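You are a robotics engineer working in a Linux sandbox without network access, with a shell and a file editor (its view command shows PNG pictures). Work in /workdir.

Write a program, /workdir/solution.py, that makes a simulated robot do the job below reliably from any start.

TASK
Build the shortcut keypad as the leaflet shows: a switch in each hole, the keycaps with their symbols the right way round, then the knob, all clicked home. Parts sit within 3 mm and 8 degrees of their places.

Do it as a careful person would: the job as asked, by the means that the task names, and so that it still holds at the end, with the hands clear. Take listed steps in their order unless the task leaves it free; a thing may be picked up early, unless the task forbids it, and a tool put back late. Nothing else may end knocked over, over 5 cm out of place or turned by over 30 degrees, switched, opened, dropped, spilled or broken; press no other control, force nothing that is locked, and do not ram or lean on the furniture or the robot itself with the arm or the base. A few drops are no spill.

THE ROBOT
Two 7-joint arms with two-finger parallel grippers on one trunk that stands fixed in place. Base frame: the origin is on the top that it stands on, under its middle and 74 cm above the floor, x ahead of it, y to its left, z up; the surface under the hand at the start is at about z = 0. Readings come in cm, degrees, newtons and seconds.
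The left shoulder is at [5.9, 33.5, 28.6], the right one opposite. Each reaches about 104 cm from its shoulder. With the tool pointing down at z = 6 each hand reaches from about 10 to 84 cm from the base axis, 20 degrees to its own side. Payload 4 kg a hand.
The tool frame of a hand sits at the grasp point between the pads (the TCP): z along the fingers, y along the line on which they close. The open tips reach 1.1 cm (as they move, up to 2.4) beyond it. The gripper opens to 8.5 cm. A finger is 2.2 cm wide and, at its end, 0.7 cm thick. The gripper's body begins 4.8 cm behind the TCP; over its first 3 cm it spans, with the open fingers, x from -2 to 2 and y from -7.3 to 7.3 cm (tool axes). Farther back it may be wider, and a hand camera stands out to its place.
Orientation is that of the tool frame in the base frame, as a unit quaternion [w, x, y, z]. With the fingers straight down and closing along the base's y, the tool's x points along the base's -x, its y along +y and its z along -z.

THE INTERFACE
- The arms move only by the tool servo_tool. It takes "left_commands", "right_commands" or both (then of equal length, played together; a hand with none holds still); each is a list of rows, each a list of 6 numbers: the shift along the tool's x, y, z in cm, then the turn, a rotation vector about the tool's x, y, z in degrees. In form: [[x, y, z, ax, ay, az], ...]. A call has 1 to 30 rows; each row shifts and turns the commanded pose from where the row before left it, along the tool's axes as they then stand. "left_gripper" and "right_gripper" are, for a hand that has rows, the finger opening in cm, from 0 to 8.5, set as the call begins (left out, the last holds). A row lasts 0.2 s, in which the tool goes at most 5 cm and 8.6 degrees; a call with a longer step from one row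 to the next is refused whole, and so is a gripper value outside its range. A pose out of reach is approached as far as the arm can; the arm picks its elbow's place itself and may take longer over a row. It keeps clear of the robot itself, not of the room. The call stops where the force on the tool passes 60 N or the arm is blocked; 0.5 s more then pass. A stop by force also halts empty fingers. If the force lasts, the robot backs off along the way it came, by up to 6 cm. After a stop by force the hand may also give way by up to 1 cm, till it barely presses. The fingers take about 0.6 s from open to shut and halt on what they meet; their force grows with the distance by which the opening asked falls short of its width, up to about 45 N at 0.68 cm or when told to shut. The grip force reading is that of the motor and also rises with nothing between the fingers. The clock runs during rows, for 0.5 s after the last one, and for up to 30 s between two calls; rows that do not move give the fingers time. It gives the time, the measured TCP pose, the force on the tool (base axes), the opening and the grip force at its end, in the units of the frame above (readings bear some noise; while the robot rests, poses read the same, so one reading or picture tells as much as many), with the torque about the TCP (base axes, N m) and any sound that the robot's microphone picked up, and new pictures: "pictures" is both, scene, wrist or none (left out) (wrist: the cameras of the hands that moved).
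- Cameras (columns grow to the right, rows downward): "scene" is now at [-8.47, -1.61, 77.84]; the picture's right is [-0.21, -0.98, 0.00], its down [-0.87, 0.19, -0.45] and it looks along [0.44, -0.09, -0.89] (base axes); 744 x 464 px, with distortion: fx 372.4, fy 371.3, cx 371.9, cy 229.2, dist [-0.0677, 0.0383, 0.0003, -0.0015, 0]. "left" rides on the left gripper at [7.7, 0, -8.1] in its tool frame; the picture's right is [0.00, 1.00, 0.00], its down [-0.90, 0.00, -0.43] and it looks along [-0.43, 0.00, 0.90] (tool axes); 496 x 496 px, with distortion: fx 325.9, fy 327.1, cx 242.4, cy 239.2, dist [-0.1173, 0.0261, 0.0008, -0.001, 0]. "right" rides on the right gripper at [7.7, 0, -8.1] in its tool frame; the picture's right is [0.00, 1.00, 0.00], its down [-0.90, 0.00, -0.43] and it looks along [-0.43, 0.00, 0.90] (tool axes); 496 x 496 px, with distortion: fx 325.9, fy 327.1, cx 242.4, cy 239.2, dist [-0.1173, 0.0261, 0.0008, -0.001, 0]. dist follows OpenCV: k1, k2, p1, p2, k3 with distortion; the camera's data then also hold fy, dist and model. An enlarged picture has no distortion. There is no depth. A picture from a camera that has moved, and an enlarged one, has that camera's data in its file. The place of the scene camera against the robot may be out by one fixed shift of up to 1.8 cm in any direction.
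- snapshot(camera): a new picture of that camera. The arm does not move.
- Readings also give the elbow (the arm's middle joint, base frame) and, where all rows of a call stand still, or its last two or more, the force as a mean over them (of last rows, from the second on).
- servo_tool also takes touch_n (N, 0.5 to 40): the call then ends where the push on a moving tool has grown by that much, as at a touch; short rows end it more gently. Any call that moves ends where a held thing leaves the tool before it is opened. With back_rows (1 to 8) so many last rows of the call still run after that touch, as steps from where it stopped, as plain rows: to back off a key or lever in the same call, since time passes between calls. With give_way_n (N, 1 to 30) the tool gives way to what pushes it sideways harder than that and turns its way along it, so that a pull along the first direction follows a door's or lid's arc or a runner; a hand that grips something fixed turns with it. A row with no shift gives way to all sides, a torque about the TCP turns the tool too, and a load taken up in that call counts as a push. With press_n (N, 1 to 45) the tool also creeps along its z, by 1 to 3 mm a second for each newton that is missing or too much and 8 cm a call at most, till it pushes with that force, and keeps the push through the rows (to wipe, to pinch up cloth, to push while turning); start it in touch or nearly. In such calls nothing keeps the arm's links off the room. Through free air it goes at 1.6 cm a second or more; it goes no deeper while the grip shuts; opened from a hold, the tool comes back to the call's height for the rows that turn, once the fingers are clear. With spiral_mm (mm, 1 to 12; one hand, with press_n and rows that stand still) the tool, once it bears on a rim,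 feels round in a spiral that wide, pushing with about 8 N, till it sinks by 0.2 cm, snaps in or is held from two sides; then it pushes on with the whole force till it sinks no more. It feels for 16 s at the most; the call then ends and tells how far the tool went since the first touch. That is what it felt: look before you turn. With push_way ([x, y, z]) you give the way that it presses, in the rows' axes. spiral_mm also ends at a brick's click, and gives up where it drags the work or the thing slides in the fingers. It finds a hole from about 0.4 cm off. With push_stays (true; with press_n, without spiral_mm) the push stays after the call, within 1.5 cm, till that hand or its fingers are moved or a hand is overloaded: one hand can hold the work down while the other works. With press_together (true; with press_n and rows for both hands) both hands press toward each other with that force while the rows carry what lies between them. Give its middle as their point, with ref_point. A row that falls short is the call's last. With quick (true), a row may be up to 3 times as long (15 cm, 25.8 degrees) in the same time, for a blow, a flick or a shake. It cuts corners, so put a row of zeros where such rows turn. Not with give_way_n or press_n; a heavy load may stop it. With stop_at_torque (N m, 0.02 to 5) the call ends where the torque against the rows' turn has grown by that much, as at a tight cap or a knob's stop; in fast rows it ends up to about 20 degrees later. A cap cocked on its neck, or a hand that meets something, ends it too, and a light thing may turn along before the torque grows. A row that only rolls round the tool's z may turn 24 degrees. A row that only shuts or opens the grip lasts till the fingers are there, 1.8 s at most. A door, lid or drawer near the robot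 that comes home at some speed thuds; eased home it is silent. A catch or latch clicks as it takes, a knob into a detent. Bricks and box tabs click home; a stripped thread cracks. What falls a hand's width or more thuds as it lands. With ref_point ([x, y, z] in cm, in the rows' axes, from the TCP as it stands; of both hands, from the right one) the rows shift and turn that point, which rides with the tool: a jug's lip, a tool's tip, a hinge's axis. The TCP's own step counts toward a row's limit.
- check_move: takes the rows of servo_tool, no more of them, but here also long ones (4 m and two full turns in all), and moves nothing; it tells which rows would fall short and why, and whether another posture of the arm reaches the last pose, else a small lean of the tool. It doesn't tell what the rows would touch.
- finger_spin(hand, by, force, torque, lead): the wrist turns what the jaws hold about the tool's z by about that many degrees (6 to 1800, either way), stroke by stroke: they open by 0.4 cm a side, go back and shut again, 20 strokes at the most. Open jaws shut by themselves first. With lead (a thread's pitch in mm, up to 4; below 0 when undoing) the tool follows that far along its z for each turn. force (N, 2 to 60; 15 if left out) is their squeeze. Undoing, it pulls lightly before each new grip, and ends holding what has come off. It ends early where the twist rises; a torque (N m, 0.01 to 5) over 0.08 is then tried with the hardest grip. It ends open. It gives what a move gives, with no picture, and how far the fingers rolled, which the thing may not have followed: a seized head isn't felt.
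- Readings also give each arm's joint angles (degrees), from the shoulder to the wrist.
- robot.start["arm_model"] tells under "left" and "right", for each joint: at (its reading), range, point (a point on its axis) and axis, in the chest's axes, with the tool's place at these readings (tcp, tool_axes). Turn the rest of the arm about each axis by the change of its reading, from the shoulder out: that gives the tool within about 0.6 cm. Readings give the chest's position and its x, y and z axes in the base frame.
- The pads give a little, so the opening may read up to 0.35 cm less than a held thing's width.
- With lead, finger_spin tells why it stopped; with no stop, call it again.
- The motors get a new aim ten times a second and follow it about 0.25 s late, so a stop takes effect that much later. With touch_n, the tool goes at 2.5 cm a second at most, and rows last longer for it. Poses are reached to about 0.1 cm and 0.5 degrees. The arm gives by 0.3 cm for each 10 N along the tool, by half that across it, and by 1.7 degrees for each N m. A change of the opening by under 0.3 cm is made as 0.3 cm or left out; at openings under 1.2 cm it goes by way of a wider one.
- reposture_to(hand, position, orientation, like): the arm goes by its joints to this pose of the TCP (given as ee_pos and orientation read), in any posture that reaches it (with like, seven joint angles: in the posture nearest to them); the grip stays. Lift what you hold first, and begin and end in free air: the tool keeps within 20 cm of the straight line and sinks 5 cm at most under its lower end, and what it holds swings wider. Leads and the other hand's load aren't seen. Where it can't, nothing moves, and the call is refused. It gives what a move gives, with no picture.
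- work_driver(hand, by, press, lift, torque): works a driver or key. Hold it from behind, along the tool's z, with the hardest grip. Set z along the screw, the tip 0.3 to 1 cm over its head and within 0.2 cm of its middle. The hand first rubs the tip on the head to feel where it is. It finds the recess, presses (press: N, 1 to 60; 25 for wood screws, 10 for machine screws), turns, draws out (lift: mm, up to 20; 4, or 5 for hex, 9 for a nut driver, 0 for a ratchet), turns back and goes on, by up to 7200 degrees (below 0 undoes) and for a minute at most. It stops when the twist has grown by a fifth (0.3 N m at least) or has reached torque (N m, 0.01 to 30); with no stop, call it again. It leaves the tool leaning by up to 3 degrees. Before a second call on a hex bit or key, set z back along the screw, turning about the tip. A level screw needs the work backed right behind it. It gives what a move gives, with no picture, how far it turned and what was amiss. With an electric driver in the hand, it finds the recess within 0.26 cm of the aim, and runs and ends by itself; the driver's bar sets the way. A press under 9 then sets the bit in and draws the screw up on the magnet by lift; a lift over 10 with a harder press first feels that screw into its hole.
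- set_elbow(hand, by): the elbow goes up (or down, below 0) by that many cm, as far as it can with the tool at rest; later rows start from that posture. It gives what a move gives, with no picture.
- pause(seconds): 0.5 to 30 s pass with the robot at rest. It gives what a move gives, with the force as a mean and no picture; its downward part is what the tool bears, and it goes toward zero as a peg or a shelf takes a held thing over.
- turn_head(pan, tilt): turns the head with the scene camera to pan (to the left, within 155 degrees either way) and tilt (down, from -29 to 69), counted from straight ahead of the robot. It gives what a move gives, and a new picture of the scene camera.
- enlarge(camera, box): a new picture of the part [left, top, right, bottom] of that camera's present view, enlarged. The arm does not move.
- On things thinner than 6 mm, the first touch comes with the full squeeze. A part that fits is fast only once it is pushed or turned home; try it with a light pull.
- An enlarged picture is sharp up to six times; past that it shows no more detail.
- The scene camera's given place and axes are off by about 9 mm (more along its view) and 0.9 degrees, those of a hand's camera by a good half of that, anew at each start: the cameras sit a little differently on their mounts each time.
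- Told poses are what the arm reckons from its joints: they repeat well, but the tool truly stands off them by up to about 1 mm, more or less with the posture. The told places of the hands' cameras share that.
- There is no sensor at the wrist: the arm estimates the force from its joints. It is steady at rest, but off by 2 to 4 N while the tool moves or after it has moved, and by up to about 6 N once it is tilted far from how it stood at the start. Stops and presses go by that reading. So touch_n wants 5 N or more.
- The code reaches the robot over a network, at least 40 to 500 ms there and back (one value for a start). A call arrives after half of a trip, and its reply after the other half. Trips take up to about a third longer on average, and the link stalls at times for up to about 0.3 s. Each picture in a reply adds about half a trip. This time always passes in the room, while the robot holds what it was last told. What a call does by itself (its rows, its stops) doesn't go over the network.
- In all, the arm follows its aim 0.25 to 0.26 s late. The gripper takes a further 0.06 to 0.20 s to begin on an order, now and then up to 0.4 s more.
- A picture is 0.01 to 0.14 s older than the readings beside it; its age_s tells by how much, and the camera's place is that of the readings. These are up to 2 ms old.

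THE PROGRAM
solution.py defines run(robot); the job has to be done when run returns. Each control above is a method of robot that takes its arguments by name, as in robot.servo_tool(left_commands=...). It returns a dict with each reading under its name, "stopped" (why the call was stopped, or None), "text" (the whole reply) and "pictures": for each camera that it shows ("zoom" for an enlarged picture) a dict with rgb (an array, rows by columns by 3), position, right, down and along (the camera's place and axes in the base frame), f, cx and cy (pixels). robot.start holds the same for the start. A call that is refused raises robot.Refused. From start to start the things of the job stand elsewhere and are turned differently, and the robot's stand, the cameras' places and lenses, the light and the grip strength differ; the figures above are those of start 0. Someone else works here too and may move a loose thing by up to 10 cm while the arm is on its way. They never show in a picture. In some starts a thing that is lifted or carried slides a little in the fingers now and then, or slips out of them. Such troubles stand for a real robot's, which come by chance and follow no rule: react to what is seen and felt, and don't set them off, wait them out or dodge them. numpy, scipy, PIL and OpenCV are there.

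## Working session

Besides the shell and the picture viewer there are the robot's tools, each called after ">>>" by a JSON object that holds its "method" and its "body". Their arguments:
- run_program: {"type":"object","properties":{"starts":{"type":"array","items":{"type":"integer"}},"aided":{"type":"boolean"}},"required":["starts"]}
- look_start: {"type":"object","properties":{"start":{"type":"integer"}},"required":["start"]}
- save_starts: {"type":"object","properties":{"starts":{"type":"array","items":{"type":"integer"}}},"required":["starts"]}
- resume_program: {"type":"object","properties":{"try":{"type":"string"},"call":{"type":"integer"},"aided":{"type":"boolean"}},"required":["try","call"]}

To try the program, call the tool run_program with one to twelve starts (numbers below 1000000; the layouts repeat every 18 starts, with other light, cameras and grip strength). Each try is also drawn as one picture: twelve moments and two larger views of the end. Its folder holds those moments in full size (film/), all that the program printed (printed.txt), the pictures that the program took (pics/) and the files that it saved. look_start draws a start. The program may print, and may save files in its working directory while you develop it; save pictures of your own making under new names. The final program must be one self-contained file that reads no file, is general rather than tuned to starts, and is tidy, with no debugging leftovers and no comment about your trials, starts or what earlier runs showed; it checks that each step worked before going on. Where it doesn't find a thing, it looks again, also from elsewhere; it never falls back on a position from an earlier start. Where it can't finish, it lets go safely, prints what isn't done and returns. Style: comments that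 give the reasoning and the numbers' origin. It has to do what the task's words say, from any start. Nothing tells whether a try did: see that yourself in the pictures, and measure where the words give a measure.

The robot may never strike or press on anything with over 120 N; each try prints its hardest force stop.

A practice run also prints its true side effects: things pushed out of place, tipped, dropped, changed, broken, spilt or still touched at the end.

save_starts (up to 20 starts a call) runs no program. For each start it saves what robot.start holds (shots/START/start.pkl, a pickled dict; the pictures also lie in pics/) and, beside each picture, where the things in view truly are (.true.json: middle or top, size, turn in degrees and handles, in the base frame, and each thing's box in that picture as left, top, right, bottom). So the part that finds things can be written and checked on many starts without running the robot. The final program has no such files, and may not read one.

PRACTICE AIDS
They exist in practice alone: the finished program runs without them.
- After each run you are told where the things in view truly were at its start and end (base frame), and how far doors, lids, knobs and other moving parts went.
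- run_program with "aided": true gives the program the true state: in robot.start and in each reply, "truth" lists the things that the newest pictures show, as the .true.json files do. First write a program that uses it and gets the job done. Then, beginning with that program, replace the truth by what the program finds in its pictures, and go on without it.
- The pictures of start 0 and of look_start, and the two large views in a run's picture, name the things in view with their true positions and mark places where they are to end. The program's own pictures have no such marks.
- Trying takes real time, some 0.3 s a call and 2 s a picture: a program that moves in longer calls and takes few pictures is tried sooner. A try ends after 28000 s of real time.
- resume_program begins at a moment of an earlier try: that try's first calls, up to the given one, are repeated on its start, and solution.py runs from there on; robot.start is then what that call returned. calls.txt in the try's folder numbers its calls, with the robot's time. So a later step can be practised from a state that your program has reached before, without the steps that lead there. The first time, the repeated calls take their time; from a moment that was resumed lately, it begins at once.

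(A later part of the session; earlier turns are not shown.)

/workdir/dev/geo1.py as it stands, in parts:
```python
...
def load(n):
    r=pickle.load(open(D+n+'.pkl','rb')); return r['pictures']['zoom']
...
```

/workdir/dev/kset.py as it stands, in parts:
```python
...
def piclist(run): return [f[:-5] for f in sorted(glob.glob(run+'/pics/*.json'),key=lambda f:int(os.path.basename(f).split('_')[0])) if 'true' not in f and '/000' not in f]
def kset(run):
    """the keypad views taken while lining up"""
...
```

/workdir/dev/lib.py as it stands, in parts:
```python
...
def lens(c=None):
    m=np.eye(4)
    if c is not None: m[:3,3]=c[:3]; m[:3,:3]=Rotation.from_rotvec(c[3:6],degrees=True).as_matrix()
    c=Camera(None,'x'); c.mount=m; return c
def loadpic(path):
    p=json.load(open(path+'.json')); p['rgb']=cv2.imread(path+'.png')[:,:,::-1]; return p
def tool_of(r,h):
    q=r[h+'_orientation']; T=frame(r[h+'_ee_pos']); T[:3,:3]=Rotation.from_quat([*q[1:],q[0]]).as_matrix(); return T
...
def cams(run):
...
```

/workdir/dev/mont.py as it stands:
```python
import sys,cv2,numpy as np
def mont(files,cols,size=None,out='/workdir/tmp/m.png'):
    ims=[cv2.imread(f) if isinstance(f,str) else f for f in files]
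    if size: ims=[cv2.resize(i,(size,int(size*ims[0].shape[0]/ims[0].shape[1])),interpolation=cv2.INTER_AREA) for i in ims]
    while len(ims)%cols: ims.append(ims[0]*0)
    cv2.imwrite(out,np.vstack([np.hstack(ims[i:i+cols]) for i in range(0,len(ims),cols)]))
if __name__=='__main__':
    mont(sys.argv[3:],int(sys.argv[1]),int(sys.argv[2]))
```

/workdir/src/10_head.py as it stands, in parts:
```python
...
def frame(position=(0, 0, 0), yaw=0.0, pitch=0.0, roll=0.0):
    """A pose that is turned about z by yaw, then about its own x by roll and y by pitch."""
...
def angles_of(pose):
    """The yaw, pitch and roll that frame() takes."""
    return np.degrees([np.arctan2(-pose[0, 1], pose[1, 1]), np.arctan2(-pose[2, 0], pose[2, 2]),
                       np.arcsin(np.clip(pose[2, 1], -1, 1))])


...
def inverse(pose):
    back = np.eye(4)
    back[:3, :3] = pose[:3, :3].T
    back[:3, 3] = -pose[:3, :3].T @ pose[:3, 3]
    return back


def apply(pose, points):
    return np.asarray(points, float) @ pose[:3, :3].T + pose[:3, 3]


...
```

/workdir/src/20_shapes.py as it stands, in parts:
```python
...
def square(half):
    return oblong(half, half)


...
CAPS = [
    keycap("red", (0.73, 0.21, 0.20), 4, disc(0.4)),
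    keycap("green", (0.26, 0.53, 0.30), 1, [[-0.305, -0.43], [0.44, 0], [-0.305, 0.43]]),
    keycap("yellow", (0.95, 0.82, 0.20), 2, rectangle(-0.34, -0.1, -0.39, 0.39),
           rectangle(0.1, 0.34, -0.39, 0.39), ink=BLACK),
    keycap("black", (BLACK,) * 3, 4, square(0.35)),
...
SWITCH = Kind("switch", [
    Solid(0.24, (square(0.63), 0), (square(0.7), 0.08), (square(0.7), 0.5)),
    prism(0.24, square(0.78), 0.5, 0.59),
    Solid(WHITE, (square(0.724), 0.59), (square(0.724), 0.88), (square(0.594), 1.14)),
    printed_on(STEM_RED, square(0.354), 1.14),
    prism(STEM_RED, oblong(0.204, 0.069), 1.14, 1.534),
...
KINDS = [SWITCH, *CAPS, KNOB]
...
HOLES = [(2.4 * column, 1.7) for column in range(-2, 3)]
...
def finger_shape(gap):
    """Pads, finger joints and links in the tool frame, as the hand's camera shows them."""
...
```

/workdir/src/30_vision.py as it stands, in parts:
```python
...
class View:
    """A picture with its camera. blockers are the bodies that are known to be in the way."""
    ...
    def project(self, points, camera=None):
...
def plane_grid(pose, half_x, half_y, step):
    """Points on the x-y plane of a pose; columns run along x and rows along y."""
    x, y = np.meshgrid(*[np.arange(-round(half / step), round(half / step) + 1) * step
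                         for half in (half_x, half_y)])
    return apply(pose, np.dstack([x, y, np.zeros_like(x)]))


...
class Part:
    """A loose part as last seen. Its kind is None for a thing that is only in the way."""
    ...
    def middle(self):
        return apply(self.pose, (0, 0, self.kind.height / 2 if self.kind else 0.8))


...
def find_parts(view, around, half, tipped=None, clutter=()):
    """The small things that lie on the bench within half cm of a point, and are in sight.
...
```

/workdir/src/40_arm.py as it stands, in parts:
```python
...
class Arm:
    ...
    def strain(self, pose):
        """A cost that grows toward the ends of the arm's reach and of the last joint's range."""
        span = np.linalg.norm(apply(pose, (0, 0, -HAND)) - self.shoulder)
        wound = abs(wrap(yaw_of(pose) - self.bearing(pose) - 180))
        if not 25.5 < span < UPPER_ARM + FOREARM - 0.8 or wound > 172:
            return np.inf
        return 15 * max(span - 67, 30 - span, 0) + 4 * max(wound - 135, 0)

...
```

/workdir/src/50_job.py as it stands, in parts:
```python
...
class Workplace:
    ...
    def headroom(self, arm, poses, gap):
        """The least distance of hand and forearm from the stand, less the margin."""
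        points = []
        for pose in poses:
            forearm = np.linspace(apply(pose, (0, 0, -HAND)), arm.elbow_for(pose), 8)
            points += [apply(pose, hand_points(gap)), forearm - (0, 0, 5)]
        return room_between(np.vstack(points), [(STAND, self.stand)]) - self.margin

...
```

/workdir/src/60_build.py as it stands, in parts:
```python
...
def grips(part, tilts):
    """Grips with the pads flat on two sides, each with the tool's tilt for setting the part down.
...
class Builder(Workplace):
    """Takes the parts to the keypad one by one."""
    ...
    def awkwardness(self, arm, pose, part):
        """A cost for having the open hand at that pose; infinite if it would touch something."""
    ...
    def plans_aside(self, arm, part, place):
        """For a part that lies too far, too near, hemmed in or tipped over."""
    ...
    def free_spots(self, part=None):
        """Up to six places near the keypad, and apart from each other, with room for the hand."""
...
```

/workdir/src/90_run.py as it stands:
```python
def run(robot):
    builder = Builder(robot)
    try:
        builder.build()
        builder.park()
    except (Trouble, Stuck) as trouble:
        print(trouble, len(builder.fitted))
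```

```bash
cd /workdir && awk '/=== step 8/,0' runs/017_start7/log.txt | grep -v "~" | cut -c1-260 | sed -n 6,50p; echo; awk '/=== step 6/,0' runs/017_start8/log.txt | grep -v "~" | cut -c1-260 | sed -n 8,60p
```

```text
  932     check left [[45, 43, 38, 180, 180], [12, -29, 33, 167, 180], [12, -29, 9, 167, 180], [13, -29, 7, 167, 140], [13, -29, 3, 167, 140], [13, -29, 7, 167, 140], [23, -17, 6, 173, 230], [23, -17, 2, 173, 230]] row 3, 4, 5, 6, 7, 8 (row 3: the arm would me
  933     check left [[12, -29, 9, 167, 180], [13, -29, 7, 167, 140], [13, -29, 3, 167, 140], [13, -29, 7, 167, 140], [23, -11, 6, 173, 230], [23, -11, 2, 173, 230]] row 3, 4, 5, 6, 8 (row 3: the arm would meet the robot's body; short by 5.0 cm and 1.0 degrees
  934     check left [[34, -17, 9, 173, 180], [12, -29, 9, 167, 180], [13, -29, 7, 167, 140], [13, -29, 3, 167, 140], [13, -29, 7, 167, 140], [23, -11, 6, 173, 230], [23, -11, 2, 173, 230]] row 3, 4, 5, 6 (row 3: the arm would meet the robot's body; short by 3
  934     check left [[34, -17, 9, 180, 180], [34, -17, 9, 167, 180], [12, -29, 9, 167, 180], [13, -29, 7, 167, 140], [13, -29, 3, 167, 140], [13, -29, 7, 167, 140], [23, -11, 6, 173, 230], [23, -11, 2, 173, 230]] row 4, 5, 6, 7 (row 4: the arm would meet the 
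  935     check left [[45, 43, 38, 180, 180], [12, -29, 33, 167, 180], [12, -29, 9, 167, 180], [13, -29, 7, 167, 140], [13, -29, 3, 167, 140], [13, -29, 7, 167, 140], [23, -11, 6, 173, 230], [23, -11, 2, 173, 230]] row 3, 4, 5, 6, 7, 8 (row 3: the arm would me
  936     check left [[12, -29, 9, 167, 180], [13, -29, 7, 167, 140], [13, -29, 3, 167, 140], [13, -29, 7, 167, 140], [26, -29, 6, 173, 230], [26, -29, 2, 173, 230]] row 3, 4, 5, 6, 8, 9 (row 3: the arm would meet the robot's body; short by 5.0 cm and 1.0 degr
  937     check left [[34, -17, 9, 173, 180], [12, -29, 9, 167, 180], [13, -29, 7, 167, 140], [13, -29, 3, 167, 140], [13, -29, 7, 167, 140], [26, -29, 6, 173, 230], [26, -29, 2, 173, 230]] row 3, 4, 5, 6, 8, 9 (row 3: the arm would meet the robot's body; shor
  938     check left [[34, -17, 9, 180, 180], [34, -17, 9, 167, 180], [12, -29, 9, 167, 180], [13, -29, 7, 167, 140], [13, -29, 3, 167, 140], [13, -29, 7, 167, 140], [26, -29, 6, 173, 230], [26, -29, 2, 173, 230]] row 4, 5, 6, 7, 9, 10 (row 4: the arm would me
  939     check left [[45, 43, 38, 180, 180], [12, -29, 33, 167, 180], [12, -29, 9, 167, 180], [13, -29, 7, 167, 140], [13, -29, 3, 167, 140], [13, -29, 7, 167, 140], [26, -29, 6, 173, 230], [26, -29, 2, 173, 230]] row 3, 4, 5, 6, 7, 8, 9, 10 (row 3: the arm w
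  939     check left [[12, -29, 9, 167, 180], [13, -29, 7, 167, 140], [13, -29, 3, 167, 140], [13, -29, 7, 167, 140], [32, -2, 6, 173, 230], [32, -2, 2, 173, 230]] row 3, 4, 5, 6, 8 (row 3: the arm would meet the robot's body; short by 5.0 cm and 1.0 degrees; 
  940     check left [[34, -17, 9, 173, 180], [12, -29, 9, 167, 180], [13, -29, 7, 167, 140], [13, -29, 3, 167, 140], [13, -29, 7, 167, 140], [32, -2, 6, 173, 230], [32, -2, 2, 173, 230]] row 3, 4, 5, 6 (row 3: the arm would meet the robot's body; short by 3.1
  941     check left [[34, -17, 9, 180, 180], [34, -17, 9, 167, 180], [12, -29, 9, 167, 180], [13, -29, 7, 167, 140], [13, -29, 3, 167, 140], [13, -29, 7, 167, 140], [32, -2, 6, 173, 230], [32, -2, 2, 173, 230]] row 4, 5, 6, 7 (row 4: the arm would meet the ro
  942     check left [[45, 43, 38, 180, 180], [12, -29, 33, 167, 180], [12, -29, 9, 167, 180], [13, -29, 7, 167, 140], [13, -29, 3, 167, 140], [13, -29, 7, 167, 140], [32, -2, 6, 173, 230], [32, -2, 2, 173, 230]] row 3, 4, 5, 6, 7, 8, 9 (row 3: the arm would m
  943     check left [[12, -29, 9, 167, 180], [13, -29, 7, 167, 140], [13, -29, 3, 167, 140], [13, -29, 7, 167, 140], [23, -5, 6, 173, 230], [23, -5, 2, 173, 230]] row 3, 4, 5, 6, 8, 9 (row 3: the arm would meet the robot's body; short by 5.0 cm and 1.0 degree
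  943     check left [[34, -17, 9, 173, 180], [12, -29, 9, 167, 180], [13, -29, 7, 167, 140], [13, -29, 3, 167, 140], [13, -29, 7, 167, 140], [23, -5, 6, 173, 230], [23, -5, 2, 173, 230]] row 3, 4, 5, 6, 8, 9 (row 3: the arm would meet the robot's body; short 
  944     check left [[34, -17, 9, 180, 180], [34, -17, 9, 167, 180], [12, -29, 9, 167, 180], [13, -29, 7, 167, 140], [13, -29, 3, 167, 140], [13, -29, 7, 167, 140], [23, -5, 6, 173, 230], [23, -5, 2, 173, 230]] row 4, 5, 6, 7, 9, 10 (row 4: the arm would meet
  945     check left [[45, 43, 38, 180, 180], [12, -29, 33, 167, 180], [12, -29, 9, 167, 180], [13, -29, 7, 167, 140], [13, -29, 3, 167, 140], [13, -29, 7, 167, 140], [23, -5, 6, 173, 230], [23, -5, 2, 173, 230]] row 3, 4, 5, 6, 7, 8, 9, 10 (row 3: the arm wou
  946     check left [[12, -29, 9, 167, 180], [13, -29, 7, 167, 140], [13, -29, 3, 167, 140], [13, -29, 7, 167, 140], [10, -28, 6, 173, 230], [10, -28, 2, 173, 230]] row 3, 4, 5, 6, 7, 8, 9 (row 3: the arm would meet the robot's body; short by 5.0 cm and 1.0 d
  947     check left [[34, -17, 9, 173, 180], [12, -29, 9, 167, 180], [13, -29, 7, 167, 140], [13, -29, 3, 167, 140], [13, -29, 7, 167, 140], [10, -28, 6, 173, 230], [10, -28, 2, 173, 230]] row 3, 4, 5, 6, 7, 8, 9 (row 3: the arm would meet the robot's body; s
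  948     check left [[34, -17, 9, 180, 180], [34, -17, 9, 167, 180], [12, -29, 9, 167, 180], [13, -29, 7, 167, 140], [13, -29, 3, 167, 140], [13, -29, 7, 167, 140], [10, -28, 6, 173, 230], [10, -28, 2, 173, 230]] row 4, 5, 6, 7, 8, 9, 10 (row 4: the arm would
  948     check left [[45, 43, 38, 180, 180], [12, -29, 33, 167, 180], [12, -29, 9, 167, 180], [13, -29, 7, 167, 140], [13, -29, 3, 167, 140], [13, -29, 7, 167, 140], [10, -28, 6, 173, 230], [10, -28, 2, 173, 230]] row 3, 4, 5, 6, 7, 8, 9, 10 (row 3: the arm w
  949     check left [[12, -29, 9, 167, 180], [13, -29, 7, 167, 140], [13, -29, 3, 167, 140], [13, -29, 7, 167, 140], [12, -27, 6, 83, 230], [12, -27, 2, 83, 230]] row 3, 4, 5, 6, 7, 8, 9 (row 3: the arm would meet the robot's body; short by 5.0 cm and 1.0 deg
  950     check left [[34, -17, 9, 173, 180], [12, -29, 9, 167, 180], [13, -29, 7, 167, 140], [13, -29, 3, 167, 140], [13, -29, 7, 167, 140], [12, -27, 6, 83, 230], [12, -27, 2, 83, 230]] row 3, 4, 5, 6, 7, 8, 9 (row 3: the arm would meet the robot's body; sho
  951     check left [[34, -17, 9, 180, 180], [34, -17, 9, 167, 180], [12, -29, 9, 167, 180], [13, -29, 7, 167, 140], [13, -29, 3, 167, 140], [13, -29, 7, 167, 140], [12, -27, 6, 83, 230], [12, -27, 2, 83, 230]] row 4, 5, 6, 7, 8, 9, 10 (row 4: the arm would m
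  953     check left [[45, 43, 38, 180, 180], [12, -29, 33, 167, 180], [12, -29, 9, 167, 180], [13, -29, 7, 167, 140], [13, -29, 3, 167, 140], [13, -29, 7, 167, 140], [12, -27, 6, 83, 230], [12, -27, 2, 83, 230]] row 3, 4, 5, 6, 7, 8, 9, 10 (row 3: the arm wou
  953     check left [[12, -29, 9, 167, 180], [13, -29, 7, 167, 140], [13, -29, 3, 167, 140], [13, -29, 7, 167, 140], [25, -10, 6, 83, 230], [25, -10, 2, 83, 230]] row 3, 4, 5, 6 (row 3: the arm would meet the robot's body; short by 5.0 cm and 1.0 degrees; ano
  954     check left [[34, -17, 9, 173, 180], [12, -29, 9, 167, 180], [13, -29, 7, 167, 140], [13, -29, 3, 167, 140], [13, -29, 7, 167, 140], [25, -10, 6, 83, 230], [25, -10, 2, 83, 230]] row 3, 4, 5, 6 (row 3: the arm would meet the robot's body; short by 3.1
  955     check left [[34, -17, 9, 180, 180], [34, -17, 9, 167, 180], [12, -29, 9, 167, 180], [13, -29, 7, 167, 140], [13, -29, 3, 167, 140], [13, -29, 7, 167, 140], [25, -10, 6, 83, 230], [25, -10, 2, 83, 230]] row 4, 5, 6, 7 (row 4: the arm would meet the ro
  956     check left [[45, 43, 38, 180, 180], [12, -29, 33, 167, 180], [12, -29, 9, 167, 180], [13, -29, 7, 167, 140], [13, -29, 3, 167, 140], [13, -29, 7, 167, 140], [25, -10, 6, 83, 230], [25, -10, 2, 83, 230]] row 3, 4, 5, 6, 7, 8 (row 3: the arm would meet
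  959     check left [[12, -29, 8, 165, 180], [12, -29, 7, 165, 180], [12, -29, 2, 165, 180], [12, -29, 7, 165, 180], [25, -17, 7, 165, 180], [25, -17, 2, 165, 180]] row 3, 4, 5, 6 (row 3: the arm would meet the robot's body; short by 5.1 cm and 1.0 degrees; a
  960     check left [[34, -17, 8, 173, 180], [12, -29, 8, 165, 180], [12, -29, 7, 165, 180], [12, -29, 2, 165, 180], [12, -29, 7, 165, 180], [25, -17, 7, 165, 180], [25, -17, 2, 165, 180]] row 3, 4, 5, 6 (row 3: the arm would meet the robot's body; short by 3
  960     check left [[34, -17, 8, 180, 180], [34, -17, 8, 165, 180], [12, -29, 8, 165, 180], [12, -29, 7, 165, 180], [12, -29, 2, 165, 180], [12, -29, 7, 165, 180], [25, -17, 7, 165, 180], [25, -17, 2, 165, 180]] row 4, 5, 6, 7 (row 4: the arm would meet the 
  961     check left [[45, 43, 38, 180, 180], [12, -29, 33, 165, 180], [12, -29, 8, 165, 180], [12, -29, 7, 165, 180], [12, -29, 2, 165, 180], [12, -29, 7, 165, 180], [25, -17, 7, 165, 180], [25, -17, 2, 165, 180]] row 3, 4, 5, 6, 7, 8 (row 3: the arm would me
  962     check left [[12, -29, 8, 165, 180], [12, -29, 7, 165, 180], [12, -29, 2, 165, 180], [12, -29, 7, 165, 180], [43, -17, 7, 165, 180], [43, -17, 2, 165, 180]] row 3, 4, 5, 6 (row 3: the arm would meet the robot's body; short by 5.1 cm and 1.0 degrees; a
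  962     check left [[34, -17, 8, 173, 180], [12, -29, 8, 165, 180], [12, -29, 7, 165, 180], [12, -29, 2, 165, 180], [12, -29, 7, 165, 180], [43, -17, 7, 165, 180], [43, -17, 2, 165, 180]] row 3, 4, 5, 6 (row 3: the arm would meet the robot's body; short by 3
  963     check left [[34, -17, 8, 180, 180], [34, -17, 8, 165, 180], [12, -29, 8, 165, 180], [12, -29, 7, 165, 180], [12, -29, 2, 165, 180], [12, -29, 7, 165, 180], [43, -17, 7, 165, 180], [43, -17, 2, 165, 180]] row 4, 5, 6, 7 (row 4: the arm would meet the 
  964     check left [[45, 43, 38, 180, 180], [12, -29, 33, 165, 180], [12, -29, 8, 165, 180], [12, -29, 7, 165, 180], [12, -29, 2, 165, 180], [12, -29, 7, 165, 180], [43, -17, 7, 165, 180], [43, -17, 2, 165, 180]] row 3, 4, 5, 6, 7, 8 (row 3: the arm would me
  964     check left [[12, -29, 8, 165, 180], [12, -29, 7, 165, 180], [12, -29, 2, 165, 180], [12, -29, 7, 165, 180], [25, -11, 7, 165, 180], [25, -11, 2, 165, 180]] row 3, 4, 5, 6 (row 3: the arm would meet the robot's body; short by 5.1 cm and 1.0 degrees; a
  965     check left [[34, -17, 8, 173, 180], [12, -29, 8, 165, 180], [12, -29, 7, 165, 180], [12, -29, 2, 165, 180], [12, -29, 7, 165, 180], [25, -11, 7, 165, 180], [25, -11, 2, 165, 180]] row 3, 4, 5, 6 (row 3: the arm would meet the robot's body; short by 3
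  966     check left [[34, -17, 8, 180, 180], [34, -17, 8, 165, 180], [12, -29, 8, 165, 180], [12, -29, 7, 165, 180], [12, -29, 2, 165, 180], [12, -29, 7, 165, 180], [25, -11, 7, 165, 180], [25, -11, 2, 165, 180]] row 4, 5, 6, 7 (row 4: the arm would meet the 
  966     check left [[45, 43, 38, 180, 180], [12, -29, 33, 165, 180], [12, -29, 8, 165, 180], [12, -29, 7, 165, 180], [12, -29, 2, 165, 180], [12, -29, 7, 165, 180], [25, -11, 7, 165, 180], [25, -11, 2, 165, 180]] row 3, 4, 5, 6, 7, 8 (row 3: the arm would me
  967     check left [[12, -29, 8, 180, 180], [12, -29, 7, 180, 180], [12, -29, 2, 180, 180], [12, -29, 7, 180, 180], [25, -17, 7, 180, 180], [25, -17, 2, 180, 180]] row 3, 4, 5, 6 (row 3: the arm would meet the other arm; short by 3.2 cm and 0.0 degrees; anot
  968     check left [[34, -17, 8, 180, 180], [12, -29, 8, 180, 180], [12, -29, 7, 180, 180], [12, -29, 2, 180, 180], [12, -29, 7, 180, 180], [25, -17, 7, 180, 180], [25, -17, 2, 180, 180]] row 3, 4, 5, 6 (row 3: the arm would meet the robot's body; short by 3
  968     check left [[34, -17, 8, 180, 180], [34, -17, 8, 180, 180], [12, -29, 8, 180, 180], [12, -29, 7, 180, 180], [12, -29, 2, 180, 180], [12, -29, 7, 180, 180], [25, -17, 7, 180, 180], [25, -17, 2, 180, 180]] row 4, 5, 6, 7 (row 4: the arm would meet the 
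  969     check left [[45, 43, 38, 180, 180], [12, -29, 33, 180, 180], [12, -29, 8, 180, 180], [12, -29, 7, 180, 180], [12, -29, 2, 180, 180], [12, -29, 7, 180, 180], [25, -17, 7, 180, 180], [25, -17, 2, 180, 180]] row 3, 4, 5, 6, 7, 8 (row 3: the arm would me

  685  TROUBLE Trouble('injected')
  694    keypad fit (18.27 -5.38 1.61 | 71.7 0.0 -0.0) 1.0 0.88
  694    home? switch [0.  0.  0.1] -0.0 (1.0, 0.0, [-0.24])
  705    keypad fit (18.26 -5.40 1.63 | 71.7 0.0 -0.0) 1.0 0.82
  705    home? switch [ 0.  -0.   0.1] 0.0 (1.0, 0.0, [0.06])
  719    keypad fit (18.33 -5.14 1.64 | 71.6 -0.0 0.0) 1.0 0.86
  719    home? switch [0.  0.  0.1] -0.0 (1.0, 0.0, [-0.19])
  731    keypad fit (18.34 -5.15 1.63 | 71.6 -0.0 -0.0) 1.0 0.82
  731    home? switch [-0.05 -0.04  0.1 ] 0.0 (1.0, 0.39, [0.24])
  739     check left [[6, -1, 9, 75, 180], [6, -2, 7, 75, 140], [6, -2, 3, 75, 140], [6, -2, 7, 75, 140], [31, 2, 6, 72, 230], [31, 2, 2, 72, 230]] row 2, 3, 4, 5 (row 2: the arm would meet the robot's body; short by 0.6 cm and 8.0 degrees; another posture of 
  740     check left [[18, -5, 9, 163, 180], [6, -1, 9, 75, 180], [6, -2, 7, 75, 140], [6, -2, 3, 75, 140], [6, -2, 7, 75, 140], [31, 2, 6, 72, 230], [31, 2, 2, 72, 230]] row 2, 3, 4, 5 (row 2: the arm would meet the robot's body; short by 0.6 cm and 4.0 degre
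  740     check left [[18, -5, 9, 252, 180], [18, -5, 9, 75, 180], [6, -1, 9, 75, 180], [6, -2, 7, 75, 140], [6, -2, 3, 75, 140], [6, -2, 7, 75, 140], [31, 2, 6, 72, 230], [31, 2, 2, 72, 230]] row 4, 5, 6, 7 (row 4: the arm would meet the robot's body; short b
  741     check left [[32, 0, 9, 163, 180], [6, -1, 9, 75, 180], [6, -2, 7, 75, 140], [6, -2, 3, 75, 140], [6, -2, 7, 75, 140], [31, 2, 6, 72, 230], [31, 2, 2, 72, 230]] row 2, 3, 4, 5 (row 2: the arm would meet the robot's body; short by 0.7 cm and 2.0 degree
  742     check left [[6, -1, 9, 75, 180], [6, -2, 7, 75, 140], [6, -2, 3, 75, 140], [6, -2, 7, 75, 140], [5, -1, 6, 162, 230], [5, -1, 2, 162, 230]] row 2, 3, 4, 5, 6, 7, 8 (row 2: the arm would meet the robot's body; short by 0.6 cm and 8.0 degrees; no clear
  743     check left [[18, -5, 9, 163, 180], [6, -1, 9, 75, 180], [6, -2, 7, 75, 140], [6, -2, 3, 75, 140], [6, -2, 7, 75, 140], [5, -1, 6, 162, 230], [5, -1, 2, 162, 230]] row 2, 3, 4, 5, 6, 7, 8 (row 2: the arm would meet the robot's body; short by 0.6 cm an
  744     check left [[18, -5, 9, 252, 180], [18, -5, 9, 75, 180], [6, -1, 9, 75, 180], [6, -2, 7, 75, 140], [6, -2, 3, 75, 140], [6, -2, 7, 75, 140], [5, -1, 6, 162, 230], [5, -1, 2, 162, 230]] row 4, 5, 6, 7, 8, 9, 10 (row 4: the arm would meet the robot's b
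  744     check left [[32, 0, 9, 163, 180], [6, -1, 9, 75, 180], [6, -2, 7, 75, 140], [6, -2, 3, 75, 140], [6, -2, 7, 75, 140], [5, -1, 6, 162, 230], [5, -1, 2, 162, 230]] row 2, 3, 4, 5, 6, 7, 8 (row 2: the arm would meet the robot's body; short by 0.7 cm and
  745     check left [[6, -1, 9, 75, 180], [6, -2, 7, 75, 140], [6, -2, 3, 75, 140], [6, -2, 7, 75, 140], [25, 8, 6, 72, 230], [25, 8, 2, 72, 230]] row 2, 3, 4, 5, 6 (row 2: the arm would meet the robot's body; short by 0.6 cm and 8.0 degrees; another posture 
  746     check left [[18, -5, 9, 163, 180], [6, -1, 9, 75, 180], [6, -2, 7, 75, 140], [6, -2, 3, 75, 140], [6, -2, 7, 75, 140], [25, 8, 6, 72, 230], [25, 8, 2, 72, 230]] row 2, 3, 4, 5, 6 (row 2: the arm would meet the robot's body; short by 0.6 cm and 4.0 de
  746     check left [[18, -5, 9, 252, 180], [18, -5, 9, 75, 180], [6, -1, 9, 75, 180], [6, -2, 7, 75, 140], [6, -2, 3, 75, 140], [6, -2, 7, 75, 140], [25, 8, 6, 72, 230], [25, 8, 2, 72, 230]] row 4, 5, 6, 7, 8 (row 4: the arm would meet the robot's body; shor
  747     check left [[32, 0, 9, 163, 180], [6, -1, 9, 75, 180], [6, -2, 7, 75, 140], [6, -2, 3, 75, 140], [6, -2, 7, 75, 140], [25, 8, 6, 72, 230], [25, 8, 2, 72, 230]] row 2, 3, 4, 5, 6 (row 2: the arm would meet the robot's body; short by 0.7 cm and 2.0 deg
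  747     check left [[9, 1, 9, 92, 180], [9, 0, 7, 92, 140], [9, 0, 3, 92, 140], [9, 0, 7, 92, 140], [31, 2, 6, 72, 230], [31, 2, 2, 72, 230]] row 4 (row 4: the arm would meet the robot's body; short by 1.5 cm and 0.0 degrees; another posture of the arm reach
  748     check left [[18, -5, 9, 172, 180], [9, 1, 9, 92, 180], [9, 0, 7, 92, 140], [9, 0, 3, 92, 140], [9, 0, 7, 92, 140], [31, 2, 6, 72, 230], [31, 2, 2, 72, 230]] row 4 (row 4: the arm would meet the robot's body; short by 1.5 cm and 0.0 degrees; another p
  749     check left [[18, -5, 9, 252, 180], [18, -5, 9, 92, 180], [9, 1, 9, 92, 180], [9, 0, 7, 92, 140], [9, 0, 3, 92, 140], [9, 0, 7, 92, 140], [31, 2, 6, 72, 230], [31, 2, 2, 72, 230]] row 6 (row 6: the arm would meet the robot's body; short by 1.5 cm and 
  749     check left [[32, 0, 9, 172, 180], [9, 1, 9, 92, 180], [9, 0, 7, 92, 140], [9, 0, 3, 92, 140], [9, 0, 7, 92, 140], [31, 2, 6, 72, 230], [31, 2, 2, 72, 230]] row 4 (row 4: the arm would meet the robot's body; short by 1.5 cm and 0.0 degrees; another po
  750     check left [[6, -1, 9, 75, 180], [6, -2, 7, 75, 140], [6, -2, 3, 75, 140], [6, -2, 7, 75, 140], [11, 7, 6, 162, 230], [11, 7, 2, 162, 230]] row 2, 3, 4, 5, 6, 7, 8 (row 2: the arm would meet the robot's body; short by 0.6 cm and 8.0 degrees; no clear
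  750     check left [[18, -5, 9, 163, 180], [6, -1, 9, 75, 180], [6, -2, 7, 75, 140], [6, -2, 3, 75, 140], [6, -2, 7, 75, 140], [11, 7, 6, 162, 230], [11, 7, 2, 162, 230]] row 2, 3, 4, 5, 6, 7, 8 (row 2: the arm would meet the robot's body; short by 0.6 cm an
  751     check left [[18, -5, 9, 252, 180], [18, -5, 9, 75, 180], [6, -1, 9, 75, 180], [6, -2, 7, 75, 140], [6, -2, 3, 75, 140], [6, -2, 7, 75, 140], [11, 7, 6, 162, 230], [11, 7, 2, 162, 230]] row 4, 5, 6, 7, 8, 9, 10 (row 4: the arm would meet the robot's b
  752     check left [[32, 0, 9, 163, 180], [6, -1, 9, 75, 180], [6, -2, 7, 75, 140], [6, -2, 3, 75, 140], [6, -2, 7, 75, 140], [11, 7, 6, 162, 230], [11, 7, 2, 162, 230]] row 2, 3, 4, 5, 6, 7, 8 (row 2: the arm would meet the robot's body; short by 0.7 cm and
  753     check left [[9, 1, 9, 92, 180], [9, 0, 7, 92, 140], [9, 0, 3, 92, 140], [9, 0, 7, 92, 140], [8, 4, 6, 162, 230], [8, 4, 2, 162, 230]] row 4, 7, 8 (row 4: the arm would meet the robot's body; short by 1.5 cm and 0.0 degrees; no clear posture reaches t
  754     check left [[18, -5, 9, 172, 180], [9, 1, 9, 92, 180], [9, 0, 7, 92, 140], [9, 0, 3, 92, 140], [9, 0, 7, 92, 140], [8, 4, 6, 162, 230], [8, 4, 2, 162, 230]] row 4, 7, 8 (row 4: the arm would meet the robot's body; short by 1.5 cm and 0.0 degrees; no 
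  754     check left [[18, -5, 9, 252, 180], [18, -5, 9, 92, 180], [9, 1, 9, 92, 180], [9, 0, 7, 92, 140], [9, 0, 3, 92, 140], [9, 0, 7, 92, 140], [8, 4, 6, 162, 230], [8, 4, 2, 162, 230]] row 6, 9, 10 (row 6: the arm would meet the robot's body; short by 1.5 
  755     check left [[32, 0, 9, 172, 180], [9, 1, 9, 92, 180], [9, 0, 7, 92, 140], [9, 0, 3, 92, 140], [9, 0, 7, 92, 140], [8, 4, 6, 162, 230], [8, 4, 2, 162, 230]] row 4, 7, 8 (row 4: the arm would meet the robot's body; short by 1.5 cm and 0.0 degrees; no c
  756     check left [[6, -1, 9, 255, 180], [6, -3, 7, 255, 230], [6, -3, 2, 255, 230], [6, -3, 7, 255, 230], [31, 2, 6, 252, 140], [31, 2, 2, 252, 140]] row 1, 2, 3, 4, 5 (row 1: the arm would meet the robot's body; short by 0.7 cm and 0.0 degrees; another po
  756     check left [[18, -5, 9, 253, 180], [6, -1, 9, 255, 180], [6, -3, 7, 255, 230], [6, -3, 2, 255, 230], [6, -3, 7, 255, 230], [31, 2, 6, 252, 140], [31, 2, 2, 252, 140]] row 2, 3, 4, 5, 6 (row 2: the arm would meet the robot's body; short by 0.7 cm and 
  757     check left [[18, -5, 9, 252, 180], [18, -5, 9, 255, 180], [6, -1, 9, 255, 180], [6, -3, 7, 255, 230], [6, -3, 2, 255, 230], [6, -3, 7, 255, 230], [31, 2, 6, 252, 140], [31, 2, 2, 252, 140]] row 3, 4, 5, 6, 7 (row 3: the arm would meet the robot's bod
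  758     check left [[32, 0, 9, 253, 180], [6, -1, 9, 255, 180], [6, -3, 7, 255, 230], [6, -3, 2, 255, 230], [6, -3, 7, 255, 230], [31, 2, 6, 252, 140], [31, 2, 2, 252, 140]] row 2, 3, 4, 5, 6 (row 2: the arm would meet the robot's body; short by 0.7 cm and 0
  759     check left [[6, -1, 9, 75, 180], [6, -2, 7, 75, 140], [6, -2, 3, 75, 140], [6, -2, 7, 75, 140], [30, -2, 6, 252, 230], [30, -2, 2, 252, 230]] row 2, 3, 4, 5, 6, 8 (row 2: the arm would meet the robot's body; short by 0.6 cm and 8.0 degrees; another p
  759     check left [[18, -5, 9, 163, 180], [6, -1, 9, 75, 180], [6, -2, 7, 75, 140], [6, -2, 3, 75, 140], [6, -2, 7, 75, 140], [30, -2, 6, 252, 230], [30, -2, 2, 252, 230]] row 2, 3, 4, 5, 6, 8 (row 2: the arm would meet the robot's body; short by 0.6 cm and
  761     check left [[18, -5, 9, 252, 180], [18, -5, 9, 75, 180], [6, -1, 9, 75, 180], [6, -2, 7, 75, 140], [6, -2, 3, 75, 140], [6, -2, 7, 75, 140], [30, -2, 6, 252, 230], [30, -2, 2, 252, 230]] row 4, 5, 6, 7, 8, 10 (row 4: the arm would meet the robot's bo
  761     check left [[32, 0, 9, 163, 180], [6, -1, 9, 75, 180], [6, -2, 7, 75, 140], [6, -2, 3, 75, 140], [6, -2, 7, 75, 140], [30, -2, 6, 252, 230], [30, -2, 2, 252, 230]] row 2, 3, 4, 5, 6, 8 (row 2: the arm would meet the robot's body; short by 0.7 cm and 
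  762     check left [[9, 1, 9, 92, 180], [9, 0, 7, 92, 140], [9, 0, 3, 92, 140], [9, 0, 7, 92, 140], [25, 8, 6, 72, 230], [25, 8, 2, 72, 230]] row 4 (row 4: the arm would meet the robot's body; short by 1.5 cm and 0.0 degrees; another posture of the arm reach
  762     check left [[18, -5, 9, 172, 180], [9, 1, 9, 92, 180], [9, 0, 7, 92, 140], [9, 0, 3, 92, 140], [9, 0, 7, 92, 140], [25, 8, 6, 72, 230], [25, 8, 2, 72, 230]] row 4 (row 4: the arm would meet the robot's body; short by 1.5 cm and 0.0 degrees; another p
  763     check left [[18, -5, 9, 252, 180], [18, -5, 9, 92, 180], [9, 1, 9, 92, 180], [9, 0, 7, 92, 140], [9, 0, 3, 92, 140], [9, 0, 7, 92, 140], [25, 8, 6, 72, 230], [25, 8, 2, 72, 230]] row 6 (row 6: the arm would meet the robot's body; short by 1.5 cm and 
  763     check left [[32, 0, 9, 172, 180], [9, 1, 9, 92, 180], [9, 0, 7, 92, 140], [9, 0, 3, 92, 140], [9, 0, 7, 92, 140], [25, 8, 6, 72, 230], [25, 8, 2, 72, 230]] row 4 (row 4: the arm would meet the robot's body; short by 1.5 cm and 0.0 degrees; another po
  767     check right [[7, 14, 9, 236, 180], [7, 15, 7, 236, 140], [7, 15, 3, 236, 140], [7, 15, 7, 236, 140], [10, 7, 6, 162, 230], [10, 7, 2, 162, 230]]  row 8 (row 8: the arm would meet the robot's body; short by 0.7 cm and 0.0 degrees; no clear posture rea
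  768     check right [[18, -5, 9, 208, 180], [7, 14, 9, 236, 180], [7, 15, 7, 236, 140], [7, 15, 3, 236, 140], [7, 15, 7, 236, 140], [10, 7, 6, 162, 230], [10, 7, 2, 162, 230]]  row 9 (row 9: the arm would meet the robot's body; short by 0.7 cm and 0.0 degree
  769     check right [[18, -5, 9, 180, 180], [18, -5, 9, 236, 180], [7, 14, 9, 236, 180], [7, 15, 7, 236, 140], [7, 15, 3, 236, 140], [7, 15, 7, 236, 140], [10, 7, 6, 162, 230], [10, 7, 2, 162, 230]]  row 10 (row 10: the arm would meet the robot's body; short
  770     check right [[32, 0, 9, 208, 180], [7, 14, 9, 236, 180], [7, 15, 7, 236, 140], [7, 15, 3, 236, 140], [7, 15, 7, 236, 140], [10, 7, 6, 162, 230], [10, 7, 2, 162, 230]]  row 9 (row 9: the arm would meet the robot's body; short by 0.7 cm and 0.0 degrees
  771  plan right switch (6.36 13.80 0.90 | 55.8 101.6 -0.0) grip (7.32 15.21 2.63 | -124.2 140.0 0.0) to (4.99 15.02 1.83 | 161.6 -130.0 0.0) aside 244
  776    seen [('swi', [6.8, 14.4], 0.82)] [(0.71, 0.81, [0.92])]
  778     check right [[7, 14, 9, 238, 180], [7, 15, 7, 238, 140], [7, 15, 3, 238, 140], [7, 15, 7, 238, 140], [11, 7, 6, 162, 230], [11, 7, 2, 162, 230]]  row 7 (row 7: the arm would meet the robot's body; short by 0.7 cm and 0.0 degrees; no clear posture rea
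  778     check right [[18, -5, 9, 237, 180], [7, 14, 9, 238, 180], [7, 15, 7, 238, 140], [7, 15, 3, 238, 140], [7, 15, 7, 238, 140], [11, 7, 6, 162, 230], [11, 7, 2, 162, 230]]  row 8 (row 8: the arm would meet the robot's body; short by 0.7 cm and 0.0 degree
```

```bash
cd /workdir && grep -E "leaflet|survey" runs/017_start4/log.txt | cut -c1-600 | tail -3; cat > dev/fake.py <<'EOF'
exec(open('dev/lib.py').read())
np.set_printoptions(suppress=True,precision=2,linewidth=200)
class Fake:
    class Refused(Exception): pass
    def __init__(s,st): s.start=pickle.load(open(f'shots/{st%18}/start.pkl','rb'))
    def check_move(s,**k): return dict(text='ok')
def builder(run):
    st=int(run.split('start')[1]); b=Builder(Fake(st)); T=open(run+'/log.txt').read()
    b.keypad=cams(run)['K']; a=np.array(re.findall(r'leaflet \[(.*?)\]',T)[-1].split(),float); b.stand=frame((*a[:2],0),a[2]); b.margin=1.2
    S=eval(re.findall(r'survey (.*)',T)[0]); K={k.name[:3]:k for k in KINDS}
    b.loose=[Part(K[n],frame((*p,0),0),s) for n,p,s,t in S]
    kit = [part.middle[:2] for part in b.loose if part.kind]
    hull = cv2.convexHull(np.float32([*kit, *apply(b.keypad, np.c_[square(8), np.zeros(4)])[:, :2]]))
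    b.spots = [spot for spot in plane_grid(frame(b.keypad[:3, 3]), 30, 30, 3)[..., :2].reshape(-1, 2) if cv2.pointPolygonTest(hull, spot.tolist(), False) > 0]
    return b
EOF
cat > tmp/p.py <<'EOF'
exec(open('dev/fake.py').read())
b=builder('runs/017_start4'); b.loose=[p for p in b.loose if p.kind.name[:3] in('pur','tea','kno')]
print([(p.kind.name,p.middle) for p in b.loose],b.free_spots())
for pose in (frame((26.61,-.45,.97),105.9,96.1),frame((32.52,-18.48,.96),108.6,95.7)):
  part=Part(CAPS[6],pose,.9); b.loose.append(part)
  for arm in b.arms:
    for g,t in grips(part,[0]):
        print(arm.name,angles_of(g),t,arm.strain(g),b.headroom(arm,[g],2.8),b.awkwardness(arm,g,part))
    print(sorted(round(p.cost) for p in b.plans_aside(arm,part,HOLES[6]) if p.cost<np.inf)[:5])
  b.loose.pop()
EOF
python tmp/p.py
```

```text
  134  leaflet [44.9 14.   2.7] [0.77, 0.77, 0.44, 0.33, 0.33, 0.31, 0.31, 0.27]
  168  survey [('red', [61, -12], 0.95, 0), ('whi', [55, -2], 0.95, 0), ('ora', [53, -12], 0.92, 0), ('yel', [41, -10], 0.91, 0), ('kno', [39, 6], 0.95, 0), ('tea', [53, -6], 0.89, 0), ('blu', [44, -4], 0.91, 0), ('swi', [28, 3], 0.88, 0), ('swi', [29, 8], 0.88, 0), ('swi', [39, 2], 0.89, 0), ('bla', [46, -25], 0.95, 0), ('pur', [42, -32], 0.94, 0), ('gre', [54, -29], 0.93, 0), ('swi', [35, -22], 0.84, 0), ('swi', [16, -9], 0.85, 0), ('swi', [14, -5], 0.82, 0), ('swi', [9, -4], 0.94, 0), ('swi', [15, -18], 0.83, 0), ('swi', [6, -21], 0.78, 0)]
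  739  survey [('red', [61, -12], 0.95, 0), ('whi', [55, -2], 0.95, 0), ('ora', [53, -12], 0.92, 0), ('yel', [41, -10], 0.91, 0), ('kno', [39, 6], 0.96, 0), ('tea', [53, -6], 0.9, 0), ('blu', [44, -4], 0.91, 0), ('bla', [46, -25], 0.95, 0), ('pur', [42, -32], 0.93, 0), ('gre', [54, -29], 0.93, 0), ('swi', [25, 0], 0.86, 0)]
[('knob', array([39.  ,  6.  ,  0.85])), ('teal keycap', array([53.  , -6.  ,  0.63])), ('purple keycap', array([ 42.  , -32.  ,   0.63]))] [array([ 32.47, -17.8 ]), array([26.47,  0.2 ]), array([ 38.47, -14.8 ]), array([20.47, -2.8 ]), array([ 26.47, -20.8 ]), array([ 17.47, -11.8 ])]
left [ 105.9 -130.     0. ] -40 inf -1.9577173318057677 inf
left [-74.1 140.    0. ] 50 inf -2.9121152838742024 inf
[]
right [ 105.9 -130.     0. ] -40 61.88981723043776 -1.9577173318057677 inf
right [-74.1 140.    0. ] 50 0 -2.9121152838742024 inf
[]
left [ 108.6 -130.     0. ] -40 0 10.04910726512198 inf
left [-71.4 140.    0. ] 50 127.9735985271941 12.965965707448648 inf
[]
right [ 108.6 -130.     0. ] -40 3.502409641671534 10.04910726512198 inf
right [-71.4 140.    0. ] 50 0 12.965965707448648 inf
[]
```

```bash
cd /workdir && awk '/=== step 7/,0' runs/017_start8/log.txt | grep -v "~\|check" | cut -c1-200 | head -16; grep -c . runs/017_start8/calls.txt; python - <<'EOF'
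exec(open('/workdir/dev/kset.py').read())
P=piclist('/workdir/runs/017_start8')
for f in P:
    n=int(os.path.basename(f).split('_')[0])
    if 560<n<1000 and ('left' in f or 'right' in f): print(os.path.basename(f),json.load(open(f+'.json'))['position'],end='; ')
EOF
```

```text
  890  === step 7 switch
  986  plan left switch (8.58 1.67 0.87 | -88.4 99.7 -0.6) grip (8.60 0.96 2.49 | -180.0 -180.0 0.0) to (27.28 -5.87 2.50 | -180.0 180.0 0.0) pinch 1.67 501
  992    seen [('swi', [8.6, 1.2], 0.92)] [(0.83, 0.96, [0.97])]
 1007  plan left switch (8.56 1.92 0.92 | -86.2 102.3 -0.1) grip (8.61 1.23 2.49 | -180.0 -180.0 0.0) to (27.28 -5.85 2.47 | -180.0 180.0 0.0) pinch 1.72 516
 1017    gripped (8.63 1.25 2.44 | -180.0 -180.0 -0.1) 1.51 19.7 [1.8, 1.1, -3.1]
 1034  plan left switch (27.07 -5.19 0.88 | -90.3 101.5 -0.2) grip (27.06 -6.89 2.62 | 89.7 140.0 0.0) to (30.86 1.88 1.83 | 71.8 -130.0 0.0) aside 209
 1039    seen [('ora', [31.0, -16.0], 0.89), ('kno', [37.8, -8.1], 0.95), ('bla', [31.3, -10.0], 0.94), ('swi', [27.1, -6.0], 0.82)] [(0.74, 0.79, [0.94])]
 1041  plan left switch (27.08 -5.23 0.86 | -90.5 99.7 -0.8) grip (27.06 -6.93 2.60 | 89.5 140.0 0.0) to (30.86 1.87 1.81 | 71.8 -130.0 0.0) aside 209
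 1046    bench -0.03
 1049    gripped (27.02 -6.91 2.58 | 89.9 139.6 0.2) 1.55 17.5 [1.3, 0.7, 1.9]
 1061     elbow 14.9 2.4 [ 0.01 -0.04 -0.03 -0.16  0.14 -0.14]
 1074  plan left switch (30.61 1.65 1.26 | 73.6 136.9 1.5) grip (31.10 3.35 2.47 | 73.6 -130.0 0.0) to (26.73 -7.58 2.23 | 71.8 140.0 0.0) aside 161
 1077    seen [('kno', [37.8, -8.0], 0.87)] []
 1077  TROUBLE Trouble('the switch does not lie as expected')
 1112  survey [('bla', [31, -10], 0.95, 0), ('kno', [38, -8], 0.95, 0), ('ora', [31, -16], 0.94, 0), ('red', [28, -37], 0.94, 0), ('yel', [37, -25], 0.9, 0), ('pur', [34, -31], 0.91, 0), ('whi', [28, 
 1140  survey [('bla', [31, -10], 0.94, 0), ('kno', [38, -8], 0.94, 0), ('ora', [31, -16], 0.93, 0), ('red', [28, -36], 0.94, 0), ('yel', [37, -25], 0.9, 0), ('pur', [34, -31], 0.91, 0), ('whi', [28, 
2083
595_left [16.33, 1.01, 16.52]; 635_left [34.89, -5.81, 17.14]; 640_left [26.91, -13.55, 17.16]; 656_left [27.83, -7.12, 17.18]; 660_left [28.47, -5.12, 17.0]; 663_left [28.44, -5.11, 22.98]; 699_right [20.41, 1.63, 26.25]; 863_right [20.37, 1.64, 26.17]; 
```

```bash
cd /workdir && cat > tmp/p.py <<'EOF'
exec(open('dev/kset.py').read())
LEVEL=3
run='runs/017_start8'; C=cams(run); s=pickle.load(open('shots/8/start.pkl','rb')); ims=[]
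for n in (656,660,663):
    v=View(loadpic(f'{run}/pics/{n}_left'),C['left']); v.white=190
    tool=v.told@inverse(View(s['pictures']['left'],lens()).told)@tool_of(s,'left'); v.blockers=[(finger_shape(2.4),tool)]
    print(n,[(p.kind and p.kind.name,p.middle.round(1),round(p.score,2),angles_of(p.pose).round()) for p in find_parts(v,np.array([30.8,1.8,.8]),3,SWITCH)])
    u=v.project(np.array([30.8,2,.8])).astype(int); ims.append(cv2.resize(cv2.imread(f'{run}/pics/{n}_left.png')[max(u[1]-70,0):u[1]+70,u[0]-70:u[0]+70],(500,500),interpolation=cv2.INTER_CUBIC))
mont(ims,3)
EOF
python tmp/p.py
```

```text
   blot [30.7  1.7] [('switch', 137, 0.69, (0.78, 1.0, [0.29])), ('switch', 0, 0.33, (0.53, 0.46, [-0.01]))]
656 [('switch', array([30.8,  2.2,  0.7]), 0.69, array([ 74., 137.,   2.]))]
   blot [30.8  2. ] [('switch', 137, 0.65, (0.72, 0.94, [0.29])), ('switch', 180, 0.61, (0.76, 0.95, [0.13]))]
660 [(None, array([30.8,  2. ,  0.8]), 0.0, array([0., 0., 0.]))]
   blot [30.7  2. ] [('switch', 137, 0.75, (0.73, 0.89, [0.64])), ('switch', 180, 0.51, (0.76, 0.86, [-0.08]))]
663 [('switch', array([30.8,  2.3,  0.7]), 0.75, array([ 74., 137.,   1.]))]
```

View /workdir/tmp/m.png

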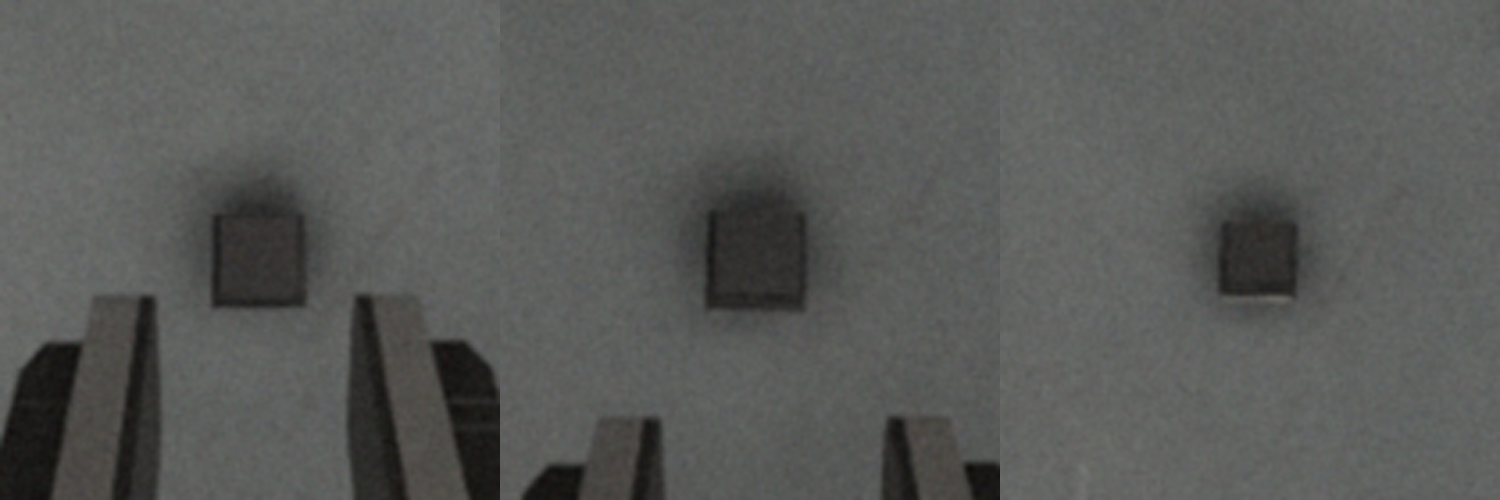

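```bash
cd /workdir && for r in 1 4 7 8; do echo "start $r"; awk '/=== step/{k=$4" "$5} /stray\? .*\[\(/{print k, $0}' runs/017_start$r/log.txt | sed -E 's/^([0-9]+ [a-z]+).*\[\((\[[^]]*\]), ([0-9]+), ([0-9.]+), \((.*)\)\)\]/\4 \1 \2 \3 \5/' | sort -rn | awk '$1>0.4 && $1<0.76' | cut -c1-80 | awk '{k=$2" "$4" "$5; if(n[$2]++<5) print}' | head -24; done
```

```text
start 1
0.68 10 green [42.8, -5.1, 2.4] 121 0.61, 0.6, [0.82, 0.82, 0.82, 0.82]
0.65 10 green [43.0, -5.0, 2.3] 98 0.67, 0.45, [0.81, 0.81, 0.81, 0.81]
0.64 10 green [42.5, -5.1, 2.5] 116 0.6, 0.47, [0.85, 0.85, 0.85, 0.85]
0.63 10 green [42.6, -5.1, 2.5] 124 0.62, 0.46, [0.8, 0.8, 0.8, 0.8]
0.62 2 switch [53.5, -7.9, 0.7] 99 0.41, 0.75, [0.69]
0.62 10 green [42.6, -5.2, 2.4] 125 0.62, 0.46, [0.79, 0.79, 0.79, 0.79]
0.6 7 switch [55.0, -4.4, 0.9] 99 0.43, 0.52, [0.86]
start 4
start 7
start 8
0.46 2 switch [17.7, -14.1, 0.8] 160 0.41, 0.58, [0.37]
0.44 4 switch [17.7, -14.1, 0.8] 161 0.43, 0.5, [0.39]
```

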